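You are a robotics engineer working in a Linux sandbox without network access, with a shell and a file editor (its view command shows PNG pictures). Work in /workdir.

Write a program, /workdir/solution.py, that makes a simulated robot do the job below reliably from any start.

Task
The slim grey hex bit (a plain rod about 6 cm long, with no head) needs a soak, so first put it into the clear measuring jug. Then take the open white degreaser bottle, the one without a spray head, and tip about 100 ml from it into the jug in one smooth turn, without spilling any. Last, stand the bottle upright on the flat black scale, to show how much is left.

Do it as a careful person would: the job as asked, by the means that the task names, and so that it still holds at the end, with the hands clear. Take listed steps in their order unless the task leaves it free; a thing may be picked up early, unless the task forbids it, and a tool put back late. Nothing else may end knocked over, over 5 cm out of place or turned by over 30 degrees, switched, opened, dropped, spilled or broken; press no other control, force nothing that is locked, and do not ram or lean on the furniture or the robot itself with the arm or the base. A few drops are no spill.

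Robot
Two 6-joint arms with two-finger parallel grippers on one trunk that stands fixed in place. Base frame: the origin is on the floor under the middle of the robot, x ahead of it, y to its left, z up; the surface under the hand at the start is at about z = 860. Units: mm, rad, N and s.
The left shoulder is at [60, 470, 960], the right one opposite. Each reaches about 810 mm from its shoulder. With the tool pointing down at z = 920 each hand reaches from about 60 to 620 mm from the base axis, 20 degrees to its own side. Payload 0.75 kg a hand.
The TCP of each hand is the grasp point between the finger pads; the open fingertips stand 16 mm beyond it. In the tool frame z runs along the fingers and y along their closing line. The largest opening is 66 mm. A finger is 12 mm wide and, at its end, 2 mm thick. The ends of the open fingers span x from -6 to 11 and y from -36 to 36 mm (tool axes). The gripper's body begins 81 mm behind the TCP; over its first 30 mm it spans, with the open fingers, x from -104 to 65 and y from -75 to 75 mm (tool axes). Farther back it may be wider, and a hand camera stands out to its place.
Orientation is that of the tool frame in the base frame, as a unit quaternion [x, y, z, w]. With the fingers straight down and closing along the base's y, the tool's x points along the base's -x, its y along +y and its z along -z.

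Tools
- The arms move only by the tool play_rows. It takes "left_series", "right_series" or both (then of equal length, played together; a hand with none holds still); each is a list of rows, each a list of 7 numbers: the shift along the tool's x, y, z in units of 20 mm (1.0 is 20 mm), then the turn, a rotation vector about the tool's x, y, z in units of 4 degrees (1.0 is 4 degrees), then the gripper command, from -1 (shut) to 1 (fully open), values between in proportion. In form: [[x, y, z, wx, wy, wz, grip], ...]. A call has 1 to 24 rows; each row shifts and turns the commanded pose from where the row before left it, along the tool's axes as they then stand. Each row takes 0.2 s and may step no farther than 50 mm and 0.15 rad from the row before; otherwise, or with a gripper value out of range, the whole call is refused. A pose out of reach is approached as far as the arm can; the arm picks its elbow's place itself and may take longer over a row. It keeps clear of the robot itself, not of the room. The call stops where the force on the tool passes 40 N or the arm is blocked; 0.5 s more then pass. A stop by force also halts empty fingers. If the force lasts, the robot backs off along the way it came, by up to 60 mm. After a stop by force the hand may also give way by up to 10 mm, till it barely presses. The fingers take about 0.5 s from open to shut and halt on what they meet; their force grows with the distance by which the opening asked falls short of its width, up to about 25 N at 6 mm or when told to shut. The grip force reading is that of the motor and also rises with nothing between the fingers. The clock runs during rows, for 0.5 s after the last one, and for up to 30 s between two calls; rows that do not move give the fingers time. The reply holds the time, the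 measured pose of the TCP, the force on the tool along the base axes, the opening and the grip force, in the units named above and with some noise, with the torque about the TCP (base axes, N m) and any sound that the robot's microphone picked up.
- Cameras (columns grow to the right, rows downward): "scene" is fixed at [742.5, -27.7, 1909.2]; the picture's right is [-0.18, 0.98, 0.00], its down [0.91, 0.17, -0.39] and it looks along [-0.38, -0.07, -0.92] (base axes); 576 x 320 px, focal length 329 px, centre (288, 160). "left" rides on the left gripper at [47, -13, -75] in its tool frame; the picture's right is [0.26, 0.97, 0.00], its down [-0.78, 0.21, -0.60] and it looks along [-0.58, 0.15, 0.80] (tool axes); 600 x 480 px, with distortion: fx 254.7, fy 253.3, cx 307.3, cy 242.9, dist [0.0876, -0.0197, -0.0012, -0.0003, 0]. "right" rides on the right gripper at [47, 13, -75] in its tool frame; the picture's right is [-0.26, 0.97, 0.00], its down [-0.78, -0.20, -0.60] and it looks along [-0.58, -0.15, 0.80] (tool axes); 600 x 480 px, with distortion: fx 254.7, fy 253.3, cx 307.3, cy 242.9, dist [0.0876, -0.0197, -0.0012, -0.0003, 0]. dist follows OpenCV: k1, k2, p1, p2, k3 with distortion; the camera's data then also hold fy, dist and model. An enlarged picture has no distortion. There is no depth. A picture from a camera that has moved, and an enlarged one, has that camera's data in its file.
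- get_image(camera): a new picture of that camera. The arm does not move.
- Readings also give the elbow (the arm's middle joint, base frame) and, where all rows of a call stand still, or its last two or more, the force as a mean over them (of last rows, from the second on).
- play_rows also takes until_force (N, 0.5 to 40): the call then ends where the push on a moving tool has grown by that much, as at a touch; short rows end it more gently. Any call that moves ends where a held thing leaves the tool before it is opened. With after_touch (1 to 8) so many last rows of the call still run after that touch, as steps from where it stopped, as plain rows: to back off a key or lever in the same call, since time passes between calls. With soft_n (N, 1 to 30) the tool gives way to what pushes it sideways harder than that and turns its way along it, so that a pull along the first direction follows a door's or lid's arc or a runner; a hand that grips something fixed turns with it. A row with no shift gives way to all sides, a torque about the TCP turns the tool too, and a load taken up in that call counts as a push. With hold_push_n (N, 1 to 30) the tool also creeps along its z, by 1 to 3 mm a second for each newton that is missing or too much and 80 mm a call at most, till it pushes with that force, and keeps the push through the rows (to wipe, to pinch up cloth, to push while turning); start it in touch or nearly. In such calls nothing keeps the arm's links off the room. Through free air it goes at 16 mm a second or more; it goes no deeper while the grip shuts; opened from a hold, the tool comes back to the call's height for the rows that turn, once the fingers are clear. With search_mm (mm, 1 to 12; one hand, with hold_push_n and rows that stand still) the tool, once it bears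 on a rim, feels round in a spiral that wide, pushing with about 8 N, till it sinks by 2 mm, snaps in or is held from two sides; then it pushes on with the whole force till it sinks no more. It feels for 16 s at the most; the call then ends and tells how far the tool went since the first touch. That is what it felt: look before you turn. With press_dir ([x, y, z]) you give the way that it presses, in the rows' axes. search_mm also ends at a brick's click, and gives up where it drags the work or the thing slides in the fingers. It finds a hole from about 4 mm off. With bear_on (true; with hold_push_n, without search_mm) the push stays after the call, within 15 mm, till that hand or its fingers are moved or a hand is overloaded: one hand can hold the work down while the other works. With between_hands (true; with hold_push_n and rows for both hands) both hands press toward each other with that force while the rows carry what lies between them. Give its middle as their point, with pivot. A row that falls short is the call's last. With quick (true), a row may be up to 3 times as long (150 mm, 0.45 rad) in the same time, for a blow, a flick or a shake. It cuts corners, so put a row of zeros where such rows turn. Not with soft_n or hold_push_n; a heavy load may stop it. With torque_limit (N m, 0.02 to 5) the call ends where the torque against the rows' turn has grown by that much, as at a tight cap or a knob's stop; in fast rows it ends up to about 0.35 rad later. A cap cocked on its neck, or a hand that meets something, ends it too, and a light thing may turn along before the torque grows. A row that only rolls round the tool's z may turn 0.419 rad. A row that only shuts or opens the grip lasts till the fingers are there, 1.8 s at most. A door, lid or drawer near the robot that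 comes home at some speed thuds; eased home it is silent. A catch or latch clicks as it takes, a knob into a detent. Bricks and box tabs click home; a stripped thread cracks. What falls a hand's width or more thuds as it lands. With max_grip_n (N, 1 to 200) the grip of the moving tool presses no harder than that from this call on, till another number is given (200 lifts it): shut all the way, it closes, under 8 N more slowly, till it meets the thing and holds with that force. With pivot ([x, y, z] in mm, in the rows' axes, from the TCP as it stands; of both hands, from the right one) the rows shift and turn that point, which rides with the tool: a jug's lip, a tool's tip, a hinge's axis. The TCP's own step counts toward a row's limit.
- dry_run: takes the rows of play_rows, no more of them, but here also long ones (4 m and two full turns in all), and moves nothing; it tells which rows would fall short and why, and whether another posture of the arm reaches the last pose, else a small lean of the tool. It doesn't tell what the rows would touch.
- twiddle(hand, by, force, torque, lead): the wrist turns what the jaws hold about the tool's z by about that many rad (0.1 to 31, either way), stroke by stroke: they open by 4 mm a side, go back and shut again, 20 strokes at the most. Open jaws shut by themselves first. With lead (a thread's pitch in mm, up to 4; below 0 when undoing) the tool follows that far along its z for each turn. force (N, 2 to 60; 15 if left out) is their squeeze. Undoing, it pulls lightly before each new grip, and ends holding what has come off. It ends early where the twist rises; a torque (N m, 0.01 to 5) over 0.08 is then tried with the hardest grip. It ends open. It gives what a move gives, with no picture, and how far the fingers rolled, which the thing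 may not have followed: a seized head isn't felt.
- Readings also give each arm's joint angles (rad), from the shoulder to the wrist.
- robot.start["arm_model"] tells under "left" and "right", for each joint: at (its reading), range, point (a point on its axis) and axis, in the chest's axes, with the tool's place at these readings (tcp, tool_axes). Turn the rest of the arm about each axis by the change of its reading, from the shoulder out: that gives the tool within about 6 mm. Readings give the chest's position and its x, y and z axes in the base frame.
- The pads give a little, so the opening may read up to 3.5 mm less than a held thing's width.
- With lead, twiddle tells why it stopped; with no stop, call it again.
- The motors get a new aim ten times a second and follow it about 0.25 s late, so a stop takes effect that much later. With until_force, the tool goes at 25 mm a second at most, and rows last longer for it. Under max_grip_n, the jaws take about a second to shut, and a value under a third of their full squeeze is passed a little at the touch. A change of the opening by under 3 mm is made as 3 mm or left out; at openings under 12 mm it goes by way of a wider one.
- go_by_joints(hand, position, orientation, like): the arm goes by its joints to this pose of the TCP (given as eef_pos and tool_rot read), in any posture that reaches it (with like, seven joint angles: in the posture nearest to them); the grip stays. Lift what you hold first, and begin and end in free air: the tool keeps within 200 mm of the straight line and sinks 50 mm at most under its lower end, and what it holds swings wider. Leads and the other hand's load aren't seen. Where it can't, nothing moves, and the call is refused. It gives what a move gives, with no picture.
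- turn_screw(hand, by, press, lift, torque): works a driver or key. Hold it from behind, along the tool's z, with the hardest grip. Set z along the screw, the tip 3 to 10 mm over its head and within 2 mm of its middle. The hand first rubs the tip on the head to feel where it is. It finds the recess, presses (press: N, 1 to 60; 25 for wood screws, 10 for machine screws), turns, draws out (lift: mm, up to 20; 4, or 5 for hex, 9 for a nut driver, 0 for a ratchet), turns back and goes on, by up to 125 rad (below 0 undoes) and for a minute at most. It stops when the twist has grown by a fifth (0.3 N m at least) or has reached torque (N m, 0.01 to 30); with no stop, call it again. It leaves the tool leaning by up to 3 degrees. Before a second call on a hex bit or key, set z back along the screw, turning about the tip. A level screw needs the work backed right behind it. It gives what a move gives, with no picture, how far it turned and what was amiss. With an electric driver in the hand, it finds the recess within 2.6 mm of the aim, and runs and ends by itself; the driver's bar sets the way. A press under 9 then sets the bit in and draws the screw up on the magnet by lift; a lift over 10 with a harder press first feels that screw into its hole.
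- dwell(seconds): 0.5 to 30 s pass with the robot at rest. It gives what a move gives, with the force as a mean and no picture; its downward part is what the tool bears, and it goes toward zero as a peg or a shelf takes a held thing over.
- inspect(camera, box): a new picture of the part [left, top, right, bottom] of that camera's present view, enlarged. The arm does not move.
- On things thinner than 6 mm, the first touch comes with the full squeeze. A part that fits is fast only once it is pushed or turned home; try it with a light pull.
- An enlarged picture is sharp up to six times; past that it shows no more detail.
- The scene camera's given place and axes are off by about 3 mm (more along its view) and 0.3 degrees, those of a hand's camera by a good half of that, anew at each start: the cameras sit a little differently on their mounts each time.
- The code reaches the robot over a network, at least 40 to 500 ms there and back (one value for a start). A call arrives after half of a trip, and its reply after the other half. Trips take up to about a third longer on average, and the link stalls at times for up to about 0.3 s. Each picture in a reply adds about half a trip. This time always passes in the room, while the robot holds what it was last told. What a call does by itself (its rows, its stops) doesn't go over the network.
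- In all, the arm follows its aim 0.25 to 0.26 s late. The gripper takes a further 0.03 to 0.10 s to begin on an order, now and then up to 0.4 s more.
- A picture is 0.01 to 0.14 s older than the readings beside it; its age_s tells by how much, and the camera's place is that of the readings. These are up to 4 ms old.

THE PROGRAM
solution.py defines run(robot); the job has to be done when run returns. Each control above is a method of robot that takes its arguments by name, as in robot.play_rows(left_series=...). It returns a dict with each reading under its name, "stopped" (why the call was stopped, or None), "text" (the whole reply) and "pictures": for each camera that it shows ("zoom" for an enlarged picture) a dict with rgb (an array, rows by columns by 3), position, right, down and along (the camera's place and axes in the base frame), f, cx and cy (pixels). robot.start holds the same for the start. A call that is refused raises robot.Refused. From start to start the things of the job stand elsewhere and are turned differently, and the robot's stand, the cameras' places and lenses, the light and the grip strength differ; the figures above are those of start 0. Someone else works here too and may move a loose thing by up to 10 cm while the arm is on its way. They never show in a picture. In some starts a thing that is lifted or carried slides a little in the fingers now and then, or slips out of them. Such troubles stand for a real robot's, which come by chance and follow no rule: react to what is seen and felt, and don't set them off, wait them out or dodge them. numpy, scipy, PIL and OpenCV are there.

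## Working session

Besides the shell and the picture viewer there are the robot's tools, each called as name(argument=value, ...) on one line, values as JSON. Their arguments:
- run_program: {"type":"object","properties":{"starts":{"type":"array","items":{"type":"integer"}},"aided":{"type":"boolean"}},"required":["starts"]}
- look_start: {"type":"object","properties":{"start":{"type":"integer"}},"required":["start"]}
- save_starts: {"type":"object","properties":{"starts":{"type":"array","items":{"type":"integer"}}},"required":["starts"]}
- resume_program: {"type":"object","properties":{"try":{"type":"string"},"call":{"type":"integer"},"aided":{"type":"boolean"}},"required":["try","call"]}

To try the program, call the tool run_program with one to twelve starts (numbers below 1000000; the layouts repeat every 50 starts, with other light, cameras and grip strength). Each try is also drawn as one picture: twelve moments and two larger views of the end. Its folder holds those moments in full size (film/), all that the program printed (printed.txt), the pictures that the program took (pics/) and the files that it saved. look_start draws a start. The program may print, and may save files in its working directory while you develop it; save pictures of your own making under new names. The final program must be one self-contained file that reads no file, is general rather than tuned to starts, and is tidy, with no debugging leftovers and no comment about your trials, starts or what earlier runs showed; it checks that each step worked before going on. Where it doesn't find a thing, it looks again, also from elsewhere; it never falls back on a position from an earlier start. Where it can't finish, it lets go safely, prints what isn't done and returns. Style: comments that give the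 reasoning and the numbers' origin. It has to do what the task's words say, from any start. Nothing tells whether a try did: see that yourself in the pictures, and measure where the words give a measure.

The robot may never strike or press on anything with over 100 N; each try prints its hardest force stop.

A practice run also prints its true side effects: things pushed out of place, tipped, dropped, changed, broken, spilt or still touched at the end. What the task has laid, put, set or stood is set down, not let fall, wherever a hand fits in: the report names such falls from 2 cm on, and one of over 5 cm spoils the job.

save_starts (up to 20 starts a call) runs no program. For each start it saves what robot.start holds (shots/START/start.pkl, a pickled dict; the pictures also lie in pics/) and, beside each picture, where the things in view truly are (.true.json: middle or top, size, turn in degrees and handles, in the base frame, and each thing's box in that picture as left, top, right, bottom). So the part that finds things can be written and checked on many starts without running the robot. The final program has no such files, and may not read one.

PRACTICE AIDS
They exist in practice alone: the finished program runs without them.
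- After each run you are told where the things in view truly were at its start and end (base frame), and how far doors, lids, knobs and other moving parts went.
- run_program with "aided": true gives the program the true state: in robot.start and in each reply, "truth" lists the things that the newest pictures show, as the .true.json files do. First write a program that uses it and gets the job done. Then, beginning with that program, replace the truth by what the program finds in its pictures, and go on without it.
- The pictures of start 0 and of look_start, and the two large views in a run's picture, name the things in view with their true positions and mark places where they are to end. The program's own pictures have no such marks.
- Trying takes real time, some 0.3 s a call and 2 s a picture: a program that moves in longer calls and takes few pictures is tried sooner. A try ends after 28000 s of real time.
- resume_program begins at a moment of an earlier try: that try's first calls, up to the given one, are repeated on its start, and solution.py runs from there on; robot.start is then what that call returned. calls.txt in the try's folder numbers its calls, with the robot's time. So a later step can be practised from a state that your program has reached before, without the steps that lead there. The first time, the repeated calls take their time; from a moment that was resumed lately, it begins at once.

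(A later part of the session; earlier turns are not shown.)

```bash
cd /workdir && wc -l src/*.py dev/*.py && cat src/a_head.py src/b_vision.py
```

```text
    70 src/a_head.py
   499 src/b_vision.py
   192 src/c_arm.py
   314 src/d_room.py
   325 src/e_job.py
     7 dev/base.py
    10 dev/dbg.py
    33 dev/e1.py
    13 dev/grid.py
   142 dev/lib0.py
    13 dev/mont.py
    15 dev/new.py
    15 dev/plot.py
    16 dev/prof.py
    20 dev/prof2.py
    63 dev/reg.py
    18 dev/t.py
     7 dev/t2.py
   110 dev/vis.py
    14 dev/x1.py
  1896 total
"""Put the hex bit into the jug, pour 100 ml of degreaser on it, stand the bottle on the scale.

Units: mm, ml, s, and rad unless a name or comment says degrees. Places are in the base frame as
the fixed scene camera sees it. The joint readings miss the true hand by degrees, so each hand is
located in that same frame by matching the wood grain in its own picture with a map of the bench.
"""
import copy
import itertools
import time
from collections import namedtuple

import cv2
import numpy as np
from scipy.spatial import cKDTree
from scipy.spatial.transform import Rotation

BENCH = 860.0  # height of the bench top, from the robot's description
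UP = np.array([0.0, 0.0, 1.0])

# A place and the three axes (columns) of a thing or a tool; both may carry leading array axes.
Pose = namedtuple("Pose", "at axes")


class Trouble(Exception):
    """A step did not work out; the job looks again and repeats it."""


def norm(v):
    return np.linalg.norm(v, axis=-1)


def unit(v):
    return v / (norm(v)[..., None] + 1e-12)


def turn(vector):
    """The rotation matrices of rotation vectors."""
    vector = np.asarray(vector, float)
    return Rotation.from_rotvec(vector.reshape(-1, 3)).as_matrix().reshape(vector.shape + (3,))


def turn_of(matrix):
    """The rotation vectors of rotation matrices."""
    return Rotation.from_matrix(matrix.reshape(-1, 3, 3)).as_rotvec().reshape(matrix.shape[:-1])


def about(axis, angle):
    """Rotations about the x (0), y (1) or z (2) axis."""
    return turn(np.multiply.outer(angle, np.eye(3)[axis]))


def place(pose, points):
    """Points given in a pose's own axes, in the base frame."""
    return np.asarray(pose.at)[..., None, :] + points @ np.swapaxes(pose.axes, -1, -2)


def standing(x, y, heading=0.0):
    """The pose of a thing that rests on the bench."""
    return Pose(np.array([x, y, BENCH]), about(2, heading))


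def heading_of(vector):
    return np.arctan2(vector[..., 1], vector[..., 0])


def level(heading):
    """The level unit vector with that heading."""
    return np.stack([np.cos(heading), np.sin(heading), np.zeros(np.shape(heading))], -1)


# ------------------------------------------------------------------------------------- pictures

class View:
    """A picture together with the camera that took it."""

    def __init__(self, picture):
        self.rgb = np.ascontiguousarray(picture["rgb"])
        self.at = np.array(picture["position"], float)
        u, _, vt = np.linalg.svd(np.c_[picture["right"], picture["down"], picture["along"]])
        self.axes = u @ vt  # the given axes are rounded, so not quite at right angles
        self.focal = np.array([picture["f"], picture.get("fy") or picture["f"]], float)
        self.centre = np.array([picture["cx"], picture["cy"]]) - 0.5  # pixel corner to pixel middle
        self.lens = None if picture.get("dist") is None else np.array(picture["dist"], float)

    @property
    def size(self):
        return np.array(self.rgb.shape[1::-1])

    def project(self, points):
        d = (np.asarray(points, float) - self.at) @ self.axes
        depth = np.maximum(d[..., 2], 1e-3)
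        x, y = d[..., 0] / depth, d[..., 1] / depth
        if self.lens is not None:
            k1, k2, p1, p2, _ = self.lens
            r2 = np.minimum(x * x + y * y, 3.0)  # the polynomial folds back outside the picture
            gain = 1 + k1 * r2 + k2 * r2 * r2
            x, y = (x * gain + 2 * p1 * x * y + p2 * (r2 + 2 * x * x),
                    y * gain + p1 * (r2 + 2 * y * y) + 2 * p2 * x * y)
        return np.stack([x, y], -1) * self.focal + self.centre

    def rays(self, pixels):
        xy = (np.reshape(pixels, (-1, 2)) - self.centre) / self.focal
        if self.lens is not None:
            xy = cv2.undistortPoints(xy[:, None], np.eye(3), self.lens)[:, 0]
        return unit(np.c_[xy, np.ones(len(xy))] @ self.axes.T).reshape(np.shape(pixels)[:-1] + (3,))

    def shows(self, pixels, margin=1):
        return np.all((pixels > margin) & (pixels < self.size - 1 - margin), -1)

    def moved(self, shift, rotation):
        """The same picture, as taken from a camera that is shifted and turned by so much."""
        other = copy.copy(self)
        other.at, other.axes = self.at + shift, rotation @ self.axes
        return other

    def box_round(self, point, radius):
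        """A box for the zoom, of the picture's own shape, that holds a ball round the point."""
        half = radius * self.focal[1] / norm(point - self.at) * self.size / self.size[1]
        half = np.clip(half, self.size / 12, self.size / 2)  # a zoom is sharp up to six times
        middle = np.clip(self.project(point), half, self.size - half)
        return [int(round(v)) for v in np.r_[middle - half, middle + half]]


def sample(image, pixels):
    """The image's values between its pixels; remap takes no side over 32767, hence the folding."""
    flat = np.asarray(pixels, np.float32).reshape(-1, 2)
    folded = np.r_[flat, np.zeros((-len(flat) % 1024, 2), np.float32)].reshape(-1, 1024, 2)
    values = cv2.remap(image, folded, None, cv2.INTER_LINEAR, borderMode=cv2.BORDER_REPLICATE)
    return values.reshape((-1,) + image.shape[2:])[:len(flat)].reshape(np.shape(pixels)[:-1] + image.shape[2:])


def blur(image, sigma):
    return cv2.GaussianBlur(image.astype(np.float32), (0, 0), sigma)


def tones(rgb, sigma):
    """Lightness, warmth (red over blue) and greenness, as logarithms: light and colour cast then
    only add a constant to each."""
    red, green, blue = np.moveaxis(np.log(blur(rgb, sigma) + 6), -1, 0)
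    return np.dstack([(red + green + blue) / 3, red - blue, green - (red + blue) / 2])


def edge_tones(rgb, sigma):
    """Tones weighed for finding edges: colour tells things apart where shading does not."""
    return tones(rgb, sigma) * np.float32([0.55, 1.4, 2.3])


def stitch(whole, tiles, gain=3):
    """One enlarged picture from a camera's overlapping zooms."""
    big = copy.copy(whole)
    big.focal, big.centre = whole.focal * gain, (whole.centre + 0.5) * gain - 0.5
    coarse = cv2.resize(whole.rgb, None, fx=gain, fy=gain, interpolation=cv2.INTER_CUBIC).astype(np.float32)
    total, weight = 1e-3 * coarse, np.full(coarse.shape[:2] + (1,), 1e-3, np.float32)
    size = total.shape[1::-1]
    for tile in tiles:
        scale = big.focal / tile.focal
        warp = np.c_[np.diag(scale), big.centre - scale * tile.centre]
        ramps = [np.clip(np.minimum(np.arange(n), np.arange(n)[::-1]) / 30, 0, 1) for n in tile.size[::-1]]
        fade = cv2.warpAffine(np.outer(*ramps).astype(np.float32), warp, size)[..., None]
        part = fade * cv2.warpAffine(tile.rgb, warp, size, flags=cv2.INTER_CUBIC, borderMode=cv2.BORDER_REPLICATE)
        total += part * (fade * coarse).sum((0, 1)) / part.sum((0, 1))  # each zoom has its own exposure
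        weight += fade
    big.rgb = np.clip(total / weight, 0, 255).astype(np.uint8)
    return big


class Sheet:
    """A level grid onto which pictures are laid flat: rows run along x, columns along y."""

    def __init__(self, low, high, step):
        self.low, self.step = np.array(low, float), step
        self.xy = np.stack(np.meshgrid(*(np.arange(a, b, step) for a, b in zip(low, high)), indexing="ij"), -1)

    def points(self, height=0.0):
        return np.dstack([self.xy, np.full(self.xy.shape[:2], BENCH + height)])

    def lay(self, view, image, height=0.0):
        """The image on the plane that far over the bench, and which cells it covers."""
        pixels = view.project(self.points(height))
        return sample(image, pixels), view.shows(pixels)

    def read(self, image, points):
        return sample(image, ((points[..., :2] - self.low) / self.step)[..., ::-1])

    def peaks(self, score, count, apart):
        """The best places, each so far from the better ones, as (row, column) pairs."""
        score = score.copy()
        for _ in range(count):
            cell = np.unravel_index(score.argmax(), score.shape)
            yield cell
            score[norm(self.xy - self.xy[cell]) < apart] = -np.inf


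# The part of the bench that the hands and their cameras can cover.
BENCH_AREA = (150, -640), (910, 640)


# ------------------------------------------------------------------- the bench as the reference

def wood_tone(tone, valid):
    """The tones of the bench top: the commonest warm colour in the picture."""
    lightness, warmth = tone[..., 0], tone[..., 1]
    warm = valid & (warmth > 0.12) & (lightness > 3.2)
    if warm.sum() < 200:
        raise Trouble("the bench is not in the picture")
    counts, edges = np.histogram(warmth[warm], np.arange(0.12, 1.3, 0.02))
    commonest = edges[np.convolve(counts, np.hanning(9), "same").argmax()] + 0.01
    return np.median(tone[warm & (np.abs(warmth - commonest) < 0.1)], axis=0)


def wood_mask(tone, valid):
    """Where bare bench shows; the limits span its planks, stains and soft shadows."""
    mask = valid & np.all(np.abs(tone - wood_tone(tone, valid)) < [0.6, 0.16, 0.06], -1)
    mask = cv2.morphologyEx(mask.astype(np.uint8), cv2.MORPH_CLOSE, np.ones((3, 3), np.uint8))
    return cv2.erode(mask, np.ones((7, 7), np.uint8)) > 0


def grain(lightness, mask, fine, wide):
    """The wood's pattern between two scales, with nothing from outside the mask."""
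    mask = mask.astype(np.float32)
    sharp, smooth = (blur(lightness * mask, s) / (blur(mask, s) + 1e-4) for s in (fine, wide))
    return np.clip(sharp - smooth, -0.1, 0.1) * mask


class BenchMap:
    """The bench top from above, made from the scene camera's stitched zooms."""

    PATCH = 12  # half a patch in cells of 2 mm: wider than a plank, yet hardly bent by 6 degrees

    def __init__(self, view):
        fine = Sheet(*BENCH_AREA, 1)
        rgb, valid = fine.lay(view, view.rgb)
        wood = wood_mask(tones(rgb, 1.2), valid)
        self.sheet = Sheet(*BENCH_AREA, 2)
        self.wood = wood[::2, ::2]
        self.grain = np.ascontiguousarray(grain(tones(rgb, 0.3)[..., 0], wood, 2, 14)[::2, ::2])

    def locate(self, view, doubt):
        """The shift and rotation that put a hand's camera where it truly is, or None.

        doubt scales the search: 1 covers the 6 degrees and the millimetres that readings miss by."""
        pixels = np.dstack(np.meshgrid(*(np.arange(2, n, 4) for n in view.size)))
        steep = (view.rays(pixels)[..., 2] < -0.3).astype(np.uint8)  # flatter rays smear the grain
        wood = wood_mask(tones(view.rgb, 1.2), cv2.resize(steep, tuple(view.size)) > 0)
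        image = np.dstack([tones(view.rgb, 0.6)[..., 0], wood.astype(np.float32)])
        spread = np.array([8, 8, 8, 0.04, 0.04, 0.04])
        shift, rotation, score = np.zeros(3), np.eye(3), 0.0
        for reach, scale in ((int(30 * doubt), doubt), (6, 0.2)):
            guess = view.moved(shift, rotation)
            patches = self._match_patches(guess, image, reach)
            if patches is None:
                return None
            step, score = self._best_step(guess, *patches, spread * scale)
            shift, rotation = shift + step[:3], turn(step[3:]) @ rotation
        # The score is a mean squared correlation: about 0.1 by chance, 0.3 to 0.8 when in place.
        return (shift, rotation) if score > 0.22 else None

    def _match_patches(self, view, image, reach):
        """For each patch of bare wood: its place, its weight and how well it fits at each offset."""
        flat, valid = self.sheet.lay(view, image)
        mask = (valid & (flat[..., 1] > 0.99)).astype(np.float32)
        pattern = grain(flat[..., 0], mask, 1, 7)
        padded = np.pad(self.grain, reach)
        half, found = self.PATCH, []
        for i, j in itertools.product(*(range(half, n - half, half) for n in mask.shape)):
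            own = np.s_[i - half:i + half, j - half:j + half]
            cover = mask[own].mean()
            if cover < 0.4 or self.wood[own].mean() < 0.1:
                continue
            around = padded[i - half:i + half + 2 * reach, j - half:j + half + 2 * reach]
            energy = np.maximum(cv2.matchTemplate(around ** 2, mask[own], cv2.TM_CCORR), 0) + 0.03
            fit = cv2.matchTemplate(around, pattern[own], cv2.TM_CCORR)
            fit /= np.sqrt(energy * ((pattern[own] ** 2).sum() + 0.01))
            found.append((np.r_[self.sheet.xy[i, j], BENCH], cover, np.maximum(fit, 0) ** 2))
        return [np.array(column) for column in zip(*found)] if len(found) >= 20 else None

    def _best_step(self, view, places, weights, fits, spread):
        """The camera's step that suits all patches best. Grain repeats, so there are many false
        peaks: a population of trial steps is bred rather than one of them improved."""
        rays = places - view.at
        weights = weights * np.clip(-unit(rays)[:, 2] / 0.6, 0, 1) ** 2
        width = fits.shape[1]
        stack = fits.reshape(-1, width).astype(np.float32)

        def scores(steps):
            turned = rays @ np.swapaxes(turn(steps[:, 3:]), 1, 2)
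            eyes = view.at + steps[:, None, :3]
            hits = eyes + turned * ((BENCH - eyes[..., 2:]) / np.minimum(turned[..., 2:], -1))
            cells = (hits - places)[..., :2] / self.sheet.step + width // 2
            within = np.all((cells >= 0) & (cells <= width - 1), -1)
            cells[..., 0] += np.arange(len(places)) * width
            return (sample(stack, cells[..., ::-1]) * within) @ weights - 0.02 * ((steps / spread) ** 2).sum(1)

        random = np.random.default_rng(0)
        steps = random.normal(size=(int(100 * width), 6)) * spread
        values = scores(steps)
        for generation in range(25):
            kept = np.argsort(-values)[:max(40, 5 * width - 20 * generation)]
            a, b, c = steps[kept][random.integers(len(kept), size=(3, 600))]
            bred = a + (b - c) * random.uniform(0.1, 0.8, (600, 1)) + random.normal(size=(600, 6)) * spread / 100
            steps, values = np.r_[steps[kept], bred], np.r_[values[kept], scores(bred)]
        return steps[values.argmax()], values.max() / weights.sum()


# ------------------------------------------------------------------------- shapes of the things
# All sizes were measured on the things in enlarged pictures. Origins lie on the surface under them.

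BIT_LENGTH, BIT_THICKNESS = 60.0, 10.0  # along its own x
SCALE_HALF, SCALE_TOP, PAN_AHEAD = np.array([108.0, 83.0]), 18.0, 18.0  # the display takes the near end
JUG_HEIGHT, JUG_RIM, JUG_BASE, JUG_FLOOR = 145.0, 59.0, 48.5, 4.0  # the handle is along its own x
JUG_HANDLE_END, JUG_HANDLE_HALF, JUG_SPOUT_END = 101.0, 11.0, 71.0
BOTTLE_HEIGHT, BOTTLE_RADIUS, NECK_RADIUS, MOUTH_RADIUS = 188.0, 35.0, 14.0, 12.6
FLANGE_HEIGHT, FLANGE_RADIUS = 171.0, 16.9  # a green ring, 2 mm thick, at the foot of the neck
BOTTLE_PROFILE = np.array([(0, 31), (2, 34), (6, 35), (127, 35), (131, 34.6), (135, 33.4),
                           (166, 14.8), (169, 14), (188, 14)], float).T  # heights, radii


def bottle_radius(height):
    return np.interp(height, *BOTTLE_PROFILE, left=0, right=0)


def ring(radius, height, count):
    """Points and tangents of a level circle."""
    angles = np.arange(count) * 2 * np.pi / count
    return radius * level(angles) + height * UP, level(angles + np.pi / 2)


def stroke(start, end, count):
    """Points and tangents of a straight edge."""
    points = np.linspace(start, end, count).astype(float)
    return points, np.tile(unit(points[-1] - points[0]), (count, 1))


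def joined(parts):
    return tuple(np.concatenate(column) for column in zip(*parts))


def flanks(eye, heights, radii, slopes):
    """Where the sight lines from the eye graze an upright round body, on both sides."""
    cosine = (radii + slopes * (eye[2] - heights)) / max(norm(eye[:2]), 1e-3)
    real = np.abs(cosine) < 1
    parts = []
    for side in (1, -1):
        outward = level(heading_of(eye) + side * np.arccos(cosine[real]))
        parts.append((radii[real, None] * outward + heights[real, None] * UP, slopes[real, None] * outward + UP))
    return parts


def bottle_outline(eye):
    """The bottle's edges that show from the eye, in its own axes."""
    heights = np.r_[10:126:4, 136:166:2.5, 175:187:2]
    slopes = bottle_radius(heights + 0.5) - bottle_radius(heights - 0.5)
    parts = flanks(eye, heights, bottle_radius(heights), slopes)
    outward, tangents = ring(1, 0, 40)
    for low, high in ((127, 135), (0.2, 6)):  # the rounded shoulder and foot, seen end on
        heights = np.linspace(low, high, 17)
        radii = bottle_radius(heights)
        skin = outward[:, None] * radii[:, None] + heights[:, None] * UP
        facing = ((outward[:, None] - np.gradient(radii, heights)[:, None] * UP) * (eye - skin)).sum(-1)
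        grazed = facing[:, 1:] * facing[:, :-1] < 0
        parts.append((skin[np.arange(40), grazed.argmax(1)][grazed.any(1)], tangents[grazed.any(1)]))
    near = outward @ unit(eye * [1, 1, 0])
    parts.append((FLANGE_RADIUS * outward + (FLANGE_HEIGHT - 0.8 * np.sign(near))[:, None] * UP, tangents))
    parts.append(((NECK_RADIUS * outward + (FLANGE_HEIGHT + 0.9) * UP)[near > 0.3], tangents[near > 0.3]))
    parts.append(((NECK_RADIUS * outward + BOTTLE_HEIGHT * UP)[near < 0], tangents[near < 0]))
    parts.append(ring(MOUTH_RADIUS + 0.1, BOTTLE_HEIGHT, 30))
    points, tangents = joined(parts)
    sight = points[:, None] + unit(eye - points)[:, None] * np.r_[2:30:2, 30:200:6][:, None]
    hidden = np.any(norm(sight[..., :2]) < bottle_radius(sight[..., 2]) - 1, axis=1)
    return points[~hidden], tangents[~hidden]


def jug_outline(eye):
    """Rim with spout, base, flanks and handle top of the jug; being clear, it hides none of them."""
    angles = np.linspace(-np.pi, np.pi, 90, endpoint=False)
    radii = JUG_RIM + (JUG_SPOUT_END - JUG_RIM) * np.exp(-((np.pi - np.abs(angles)) / 0.35) ** 2)
    rim = radii[:, None] * level(angles) + (JUG_HEIGHT - 1) * UP
    heights = np.arange(10.0, 110, 8)
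    slopes = np.full(len(heights), (JUG_RIM - JUG_BASE) / JUG_HEIGHT)
    handle = [stroke((63, y, 130), (90, y, 128), 8) for y in (JUG_HANDLE_HALF, -JUG_HANDLE_HALF)]
    return joined([(rim, np.roll(rim, -1, 0) - np.roll(rim, 1, 0)), ring(JUG_BASE, 2, 40), *handle,
                   *flanks(eye, heights, JUG_BASE + slopes * heights, slopes)])


def scale_outline(eye):
    """The straight parts of the scale's top edge."""
    x, y = SCALE_HALF
    return joined([stroke((s * x, 20 - y, SCALE_TOP), (s * x, y - 20, SCALE_TOP), 20) for s in (1, -1)] +
                  [stroke((20 - x, s * y, SCALE_TOP), (x - 20, s * y, SCALE_TOP), 28) for s in (1, -1)])


# --------------------------------------------------------------------------- finding the things

def seen_edges(view, pose, points, tangents):
    """The pixels of outline points, and the directions across the outline there."""
    pixels = view.project(place(pose, points))
    along = unit(view.project(place(pose, points + 0.1 * unit(tangents))) - pixels)
    return pixels, along[..., ::-1] * [1, -1]


def fit_edges(view, outline, pose, slack, reach=5.0, hinge=0.0, free=None):
    """Moves a shape until its outline lies on the picture's edges.

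    slack tells how far it may plausibly shift along and turn about the base axes; turns are about
    the point that lies `hinge` up its own z. Returns the pose and the share of the outline found."""
    slack = np.array(slack, float) + 1e-6
    pivot = pose.at + hinge * pose.axes[:, 2]
    per_mm = view.focal[0] / norm(pivot - view.at)
    tone = edge_tones(view.rgb, max(0.8, 0.2 * per_mm))

    def stepped(step):
        rotation = turn(step[3:] * slack[3:])
        return Pose(pivot + step[:3] * slack[:3] + rotation @ (pose.at - pivot), rotation @ pose.axes)

    step, share = np.zeros(6), 0.0
    for width in np.geomspace(reach, 0.8, 8):
        now = stepped(step)
        points, tangents = outline((view.at - now.at) @ now.axes)
        pixels, across = seen_edges(view, now, points, tangents)
        usable = view.shows(pixels, 3)
        if free is not None:
            usable &= sample(free, pixels) > 0.9
        if usable.sum() < 20:
            return now, 0.0
        points, pixels, across = points[usable], pixels[usable], across[usable]
        offsets, strength = nearest_edges(tone, pixels, across, max(2.5, width * per_mm), max(0.8, per_mm / 4))

        def misses(trial):
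            return (((view.project(place(stepped(trial), points)) - pixels) * across).sum(1) - offsets) / per_mm

        before = misses(step)
        slopes = np.stack([(misses(step + d) - before) * 100 for d in np.eye(6) / 100], 1)
        change, tolerance = np.zeros(6), max(0.3 * width, 0.5 / per_mm)
        for _ in range(6):  # least squares that take ever less notice of stray edges
            weights = strength / (1 + ((before + slopes @ change) / tolerance) ** 2) ** 2 / (2 * tolerance) ** 2
            change = -np.linalg.solve((slopes.T * weights) @ slopes + np.eye(6), (slopes.T * weights) @ before + step)
        step = step + change
        share = np.mean((np.abs(misses(step)) < max(1.0, 0.8 / per_mm)) * strength)
    return stepped(step), share


def nearest_edges(tone, pixels, across, width, half_step):
    """For each pixel, the offset to a near and clear edge along `across`, and its strength (0 to 1)."""
    offsets = np.linspace(-width, width, 2 * int(1.5 * width) + 1)
    line = pixels[:, None] + offsets[:, None] * across[:, None]
    rise = norm(sample(tone, line + half_step * across[:, None]) - sample(tone, line - half_step * across[:, None]))
    peak = (rise[:, 1:-1] >= rise[:, :-2]) & (rise[:, 1:-1] > rise[:, 2:])
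    merit = peak * (rise / (rise + 0.1) * np.exp(-0.85 * (offsets / width) ** 2))[:, 1:-1]
    rows, best = np.arange(len(pixels)), merit.argmax(1)
    a, b, c = (rise[rows, best + k] for k in range(3))
    between = np.clip(0.5 * (a - c) / np.minimum(a - 2 * b + c, -1e-9), -0.5, 0.5)
    return offsets[best + 1] + between * (offsets[1] - offsets[0]), np.clip(b / 0.08, 0, 1) * peak[rows, best]


def edge_directions(tone):
    """Each pixel's edge direction as a doubled angle, alike for faint and for strong edges."""
    gradient = cv2.Sobel(tone, -1, 1, 0, scale=1 / 8) + 1j * cv2.Sobel(tone, -1, 0, 1, scale=1 / 8)
    doubled = (gradient ** 2).sum(-1) / ((np.abs(gradient) ** 2).sum(-1) + 0.015 ** 2)
    return np.dstack([doubled.real, doubled.imag]).astype(np.float32)


def outline_score(view, directions, pose, outline):
    """How well the picture's edges run along an outline: 0 by chance, up to 1."""
    pixels, across = seen_edges(view, pose, *outline((view.at - pose.at) @ pose.axes))
    doubled = np.stack([across[:, 0] ** 2 - across[:, 1] ** 2, 2 * across[:, 0] * across[:, 1]], 1)
    return np.mean((sample(directions, pixels) * doubled).sum(1) * view.shows(pixels))


def circle_scores(view, sheet, radius, height):
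    """For each cell, how well edges run round a level circle above it. Straight grain cancels out."""
    rgb, valid = sheet.lay(view, view.rgb, height)
    directions = edge_directions(edge_tones(rgb, 0.9)) * valid[..., None]
    cells = np.arange(-int(radius + 4), int(radius + 4) + 1, sheet.step)
    spot = cells + 1j * cells[:, None]
    band = np.exp(-0.5 * ((np.abs(spot) - radius) / 1.2) ** 2)
    kernel = band / band.sum() * np.exp(2j * np.angle(spot))
    return cv2.filter2D(directions[..., 0], -1, kernel.real) + cv2.filter2D(directions[..., 1], -1, kernel.imag)


def oblong_scores(sheet, image, half, border, headings):
    """For each cell, how well the image is 1 in a rectangle round it and 0 along all four sides,
    and the rectangle's best heading. The worst end counts, so that a cable is no rod."""
    reach = int((norm(half) + 2 * border) / sheet.step)
    cells = np.arange(-reach, reach + 1) * sheet.step
    scores = []
    for heading in headings:
        spots = np.stack(np.meshgrid(cells, cells, indexing="ij"), -1) @ about(2, heading)[:2, :2]

        def mean_over(middle, size):
            kernel = np.clip((size - np.abs(spots - middle)) / sheet.step + 0.5, 0, 1).prod(-1)
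            return cv2.filter2D(image, -1, kernel / kernel.sum())

        ends = [mean_over((s * (half[0] + border), 0), (border / 2, half[1] + border)) for s in (1, -1)]
        sides = [mean_over((0, s * (half[1] + border)), (half[0], border / 2)) for s in (1, -1)]
        scores.append(mean_over((0, 0), half) - 2 * np.maximum(*ends) - (sides[0] + sides[1]) / 2)
    return np.max(scores, 0), headings[np.argmax(scores, 0)]


def greyness(view, sheet, height):
    """Per cell: 0 for the wood's colour up to 1 for none, and the lightness against the wood's."""
    rgb, valid = sheet.lay(view, view.rgb, height)
    tone = tones(rgb, 0.7)
    wood = wood_tone(tone, valid)
    grey = np.clip((wood[1] - tone[..., 1] - 0.1) / 0.25, 0, 1)  # wood is about 0.5 warmer than grey
    return (grey * valid).astype(np.float32), tone[..., 0] - wood[0]


# Each finder searches an area ((x, y) low, (x, y) high) of the bench and gives a pose or None.

def find_jug(view, area):
    sheet = Sheet(*area, 1)
    score = circle_scores(view, sheet, JUG_RIM, JUG_HEIGHT - 1) + circle_scores(view, sheet, JUG_BASE - 1, 3) / 2
    cell = next(sheet.peaks(score, 1, 0))
    directions = edge_directions(edge_tones(view.rgb, 0.9))
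    jug = max((standing(*sheet.xy[cell], heading) for heading in np.radians(np.arange(0, 360, 3))),
              key=lambda pose: outline_score(view, directions, pose, jug_outline))
    jug, _ = fit_edges(view, jug_outline, jug, (5, 5, 0, 0, 0, 0.1), reach=3)
    NOTE("jug", jug.at, score[cell], outline_score(view, directions, jug, jug_outline))
    return jug if score[cell] > 0.5 and outline_score(view, directions, jug, jug_outline) > 0.35 else None


def find_bottle(view, area):
    """Only the open bottle has a round mouth, ring and shoulder at these heights."""
    sheet = Sheet(*area, 1)
    grey, lightness = greyness(view, sheet, 150)
    circles = (MOUTH_RADIUS + 0.4, BOTTLE_HEIGHT), (FLANGE_RADIUS, FLANGE_HEIGHT), (BOTTLE_RADIUS - 0.3, 130)
    score = blur(grey * (lightness > -0.35), 14) + sum(circle_scores(view, sheet, *c) for c in circles) / 2
    fits = [fit_edges(view, bottle_outline, standing(*sheet.xy[cell]), (5, 5, 0, 0, 0, 0), reach=3, hinge=150)
            for cell in sheet.peaks(score, 3, 40)]
    bottle, share = max(fits, key=lambda fit: fit[1])
    NOTE("bottle", bottle.at, [f[1] for f in fits])
    return bottle if share > 0.55 else None


def find_scale(view, area):
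    sheet = Sheet(*area, 4)
    grey, lightness = greyness(view, sheet, SCALE_TOP)
    dark = np.maximum(0.7 * grey, lightness < -0.7).astype(np.float32)  # its gloss may look light grey
    score, headings = oblong_scores(sheet, dark, SCALE_HALF, 10, np.radians(np.arange(-90, 90, 5)))
    cell = next(sheet.peaks(score, 1, 0))
    scale, share = fit_edges(view, scale_outline, standing(*sheet.xy[cell], headings[cell]),
                             (5, 5, 0, 0, 0, 0.1), reach=8)
    NOTE("scale", scale.at, score[cell], share)
    return scale if score[cell] > 0.3 and share > 0.4 else None


def find_bit(view, area, raised=0.0):
    """The grey rod of the bit's size that lies by itself; a bolt's shank is thinner and fills less."""
    sheet = Sheet(*area, 1)
    grey, _ = greyness(view, sheet, raised + BIT_THICKNESS / 2)
    half = np.array([BIT_LENGTH, BIT_THICKNESS]) / 2
    score, headings = oblong_scores(sheet, grey, half, 5, np.radians(np.arange(-90, 90, 6)))
    cell = next(sheet.peaks(score, 1, 0))
    NOTE("bit", sheet.xy[cell], [score[c] for c in sheet.peaks(score, 3, 40)])
    return standing(*sheet.xy[cell], headings[cell]) if score[cell] > 0.45 else None


def finger_outline(gap):
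    """The dark edges of both fingers as the hand's camera sees them, in the tool's axes."""
    parts = []
    for side in (1, -1):
        for start, end, count in (((0.3, 0, 15.9), (5.8, 0, 15.9), 10),  # the tip
                                  ((-2.8, 0.4, 12.3), (-16.5, 4.1, -26), 16),  # the pad's far edge
                                  ((8.2, 5.0, 12.9), (13.8, 16.3, -14), 16)):  # the finger's back
            ends = (np.array([start, end]) + [0, gap / 2, 0]) * [1, side, 1]
            parts.append(stroke(*ends, count))
    return joined(parts)
```

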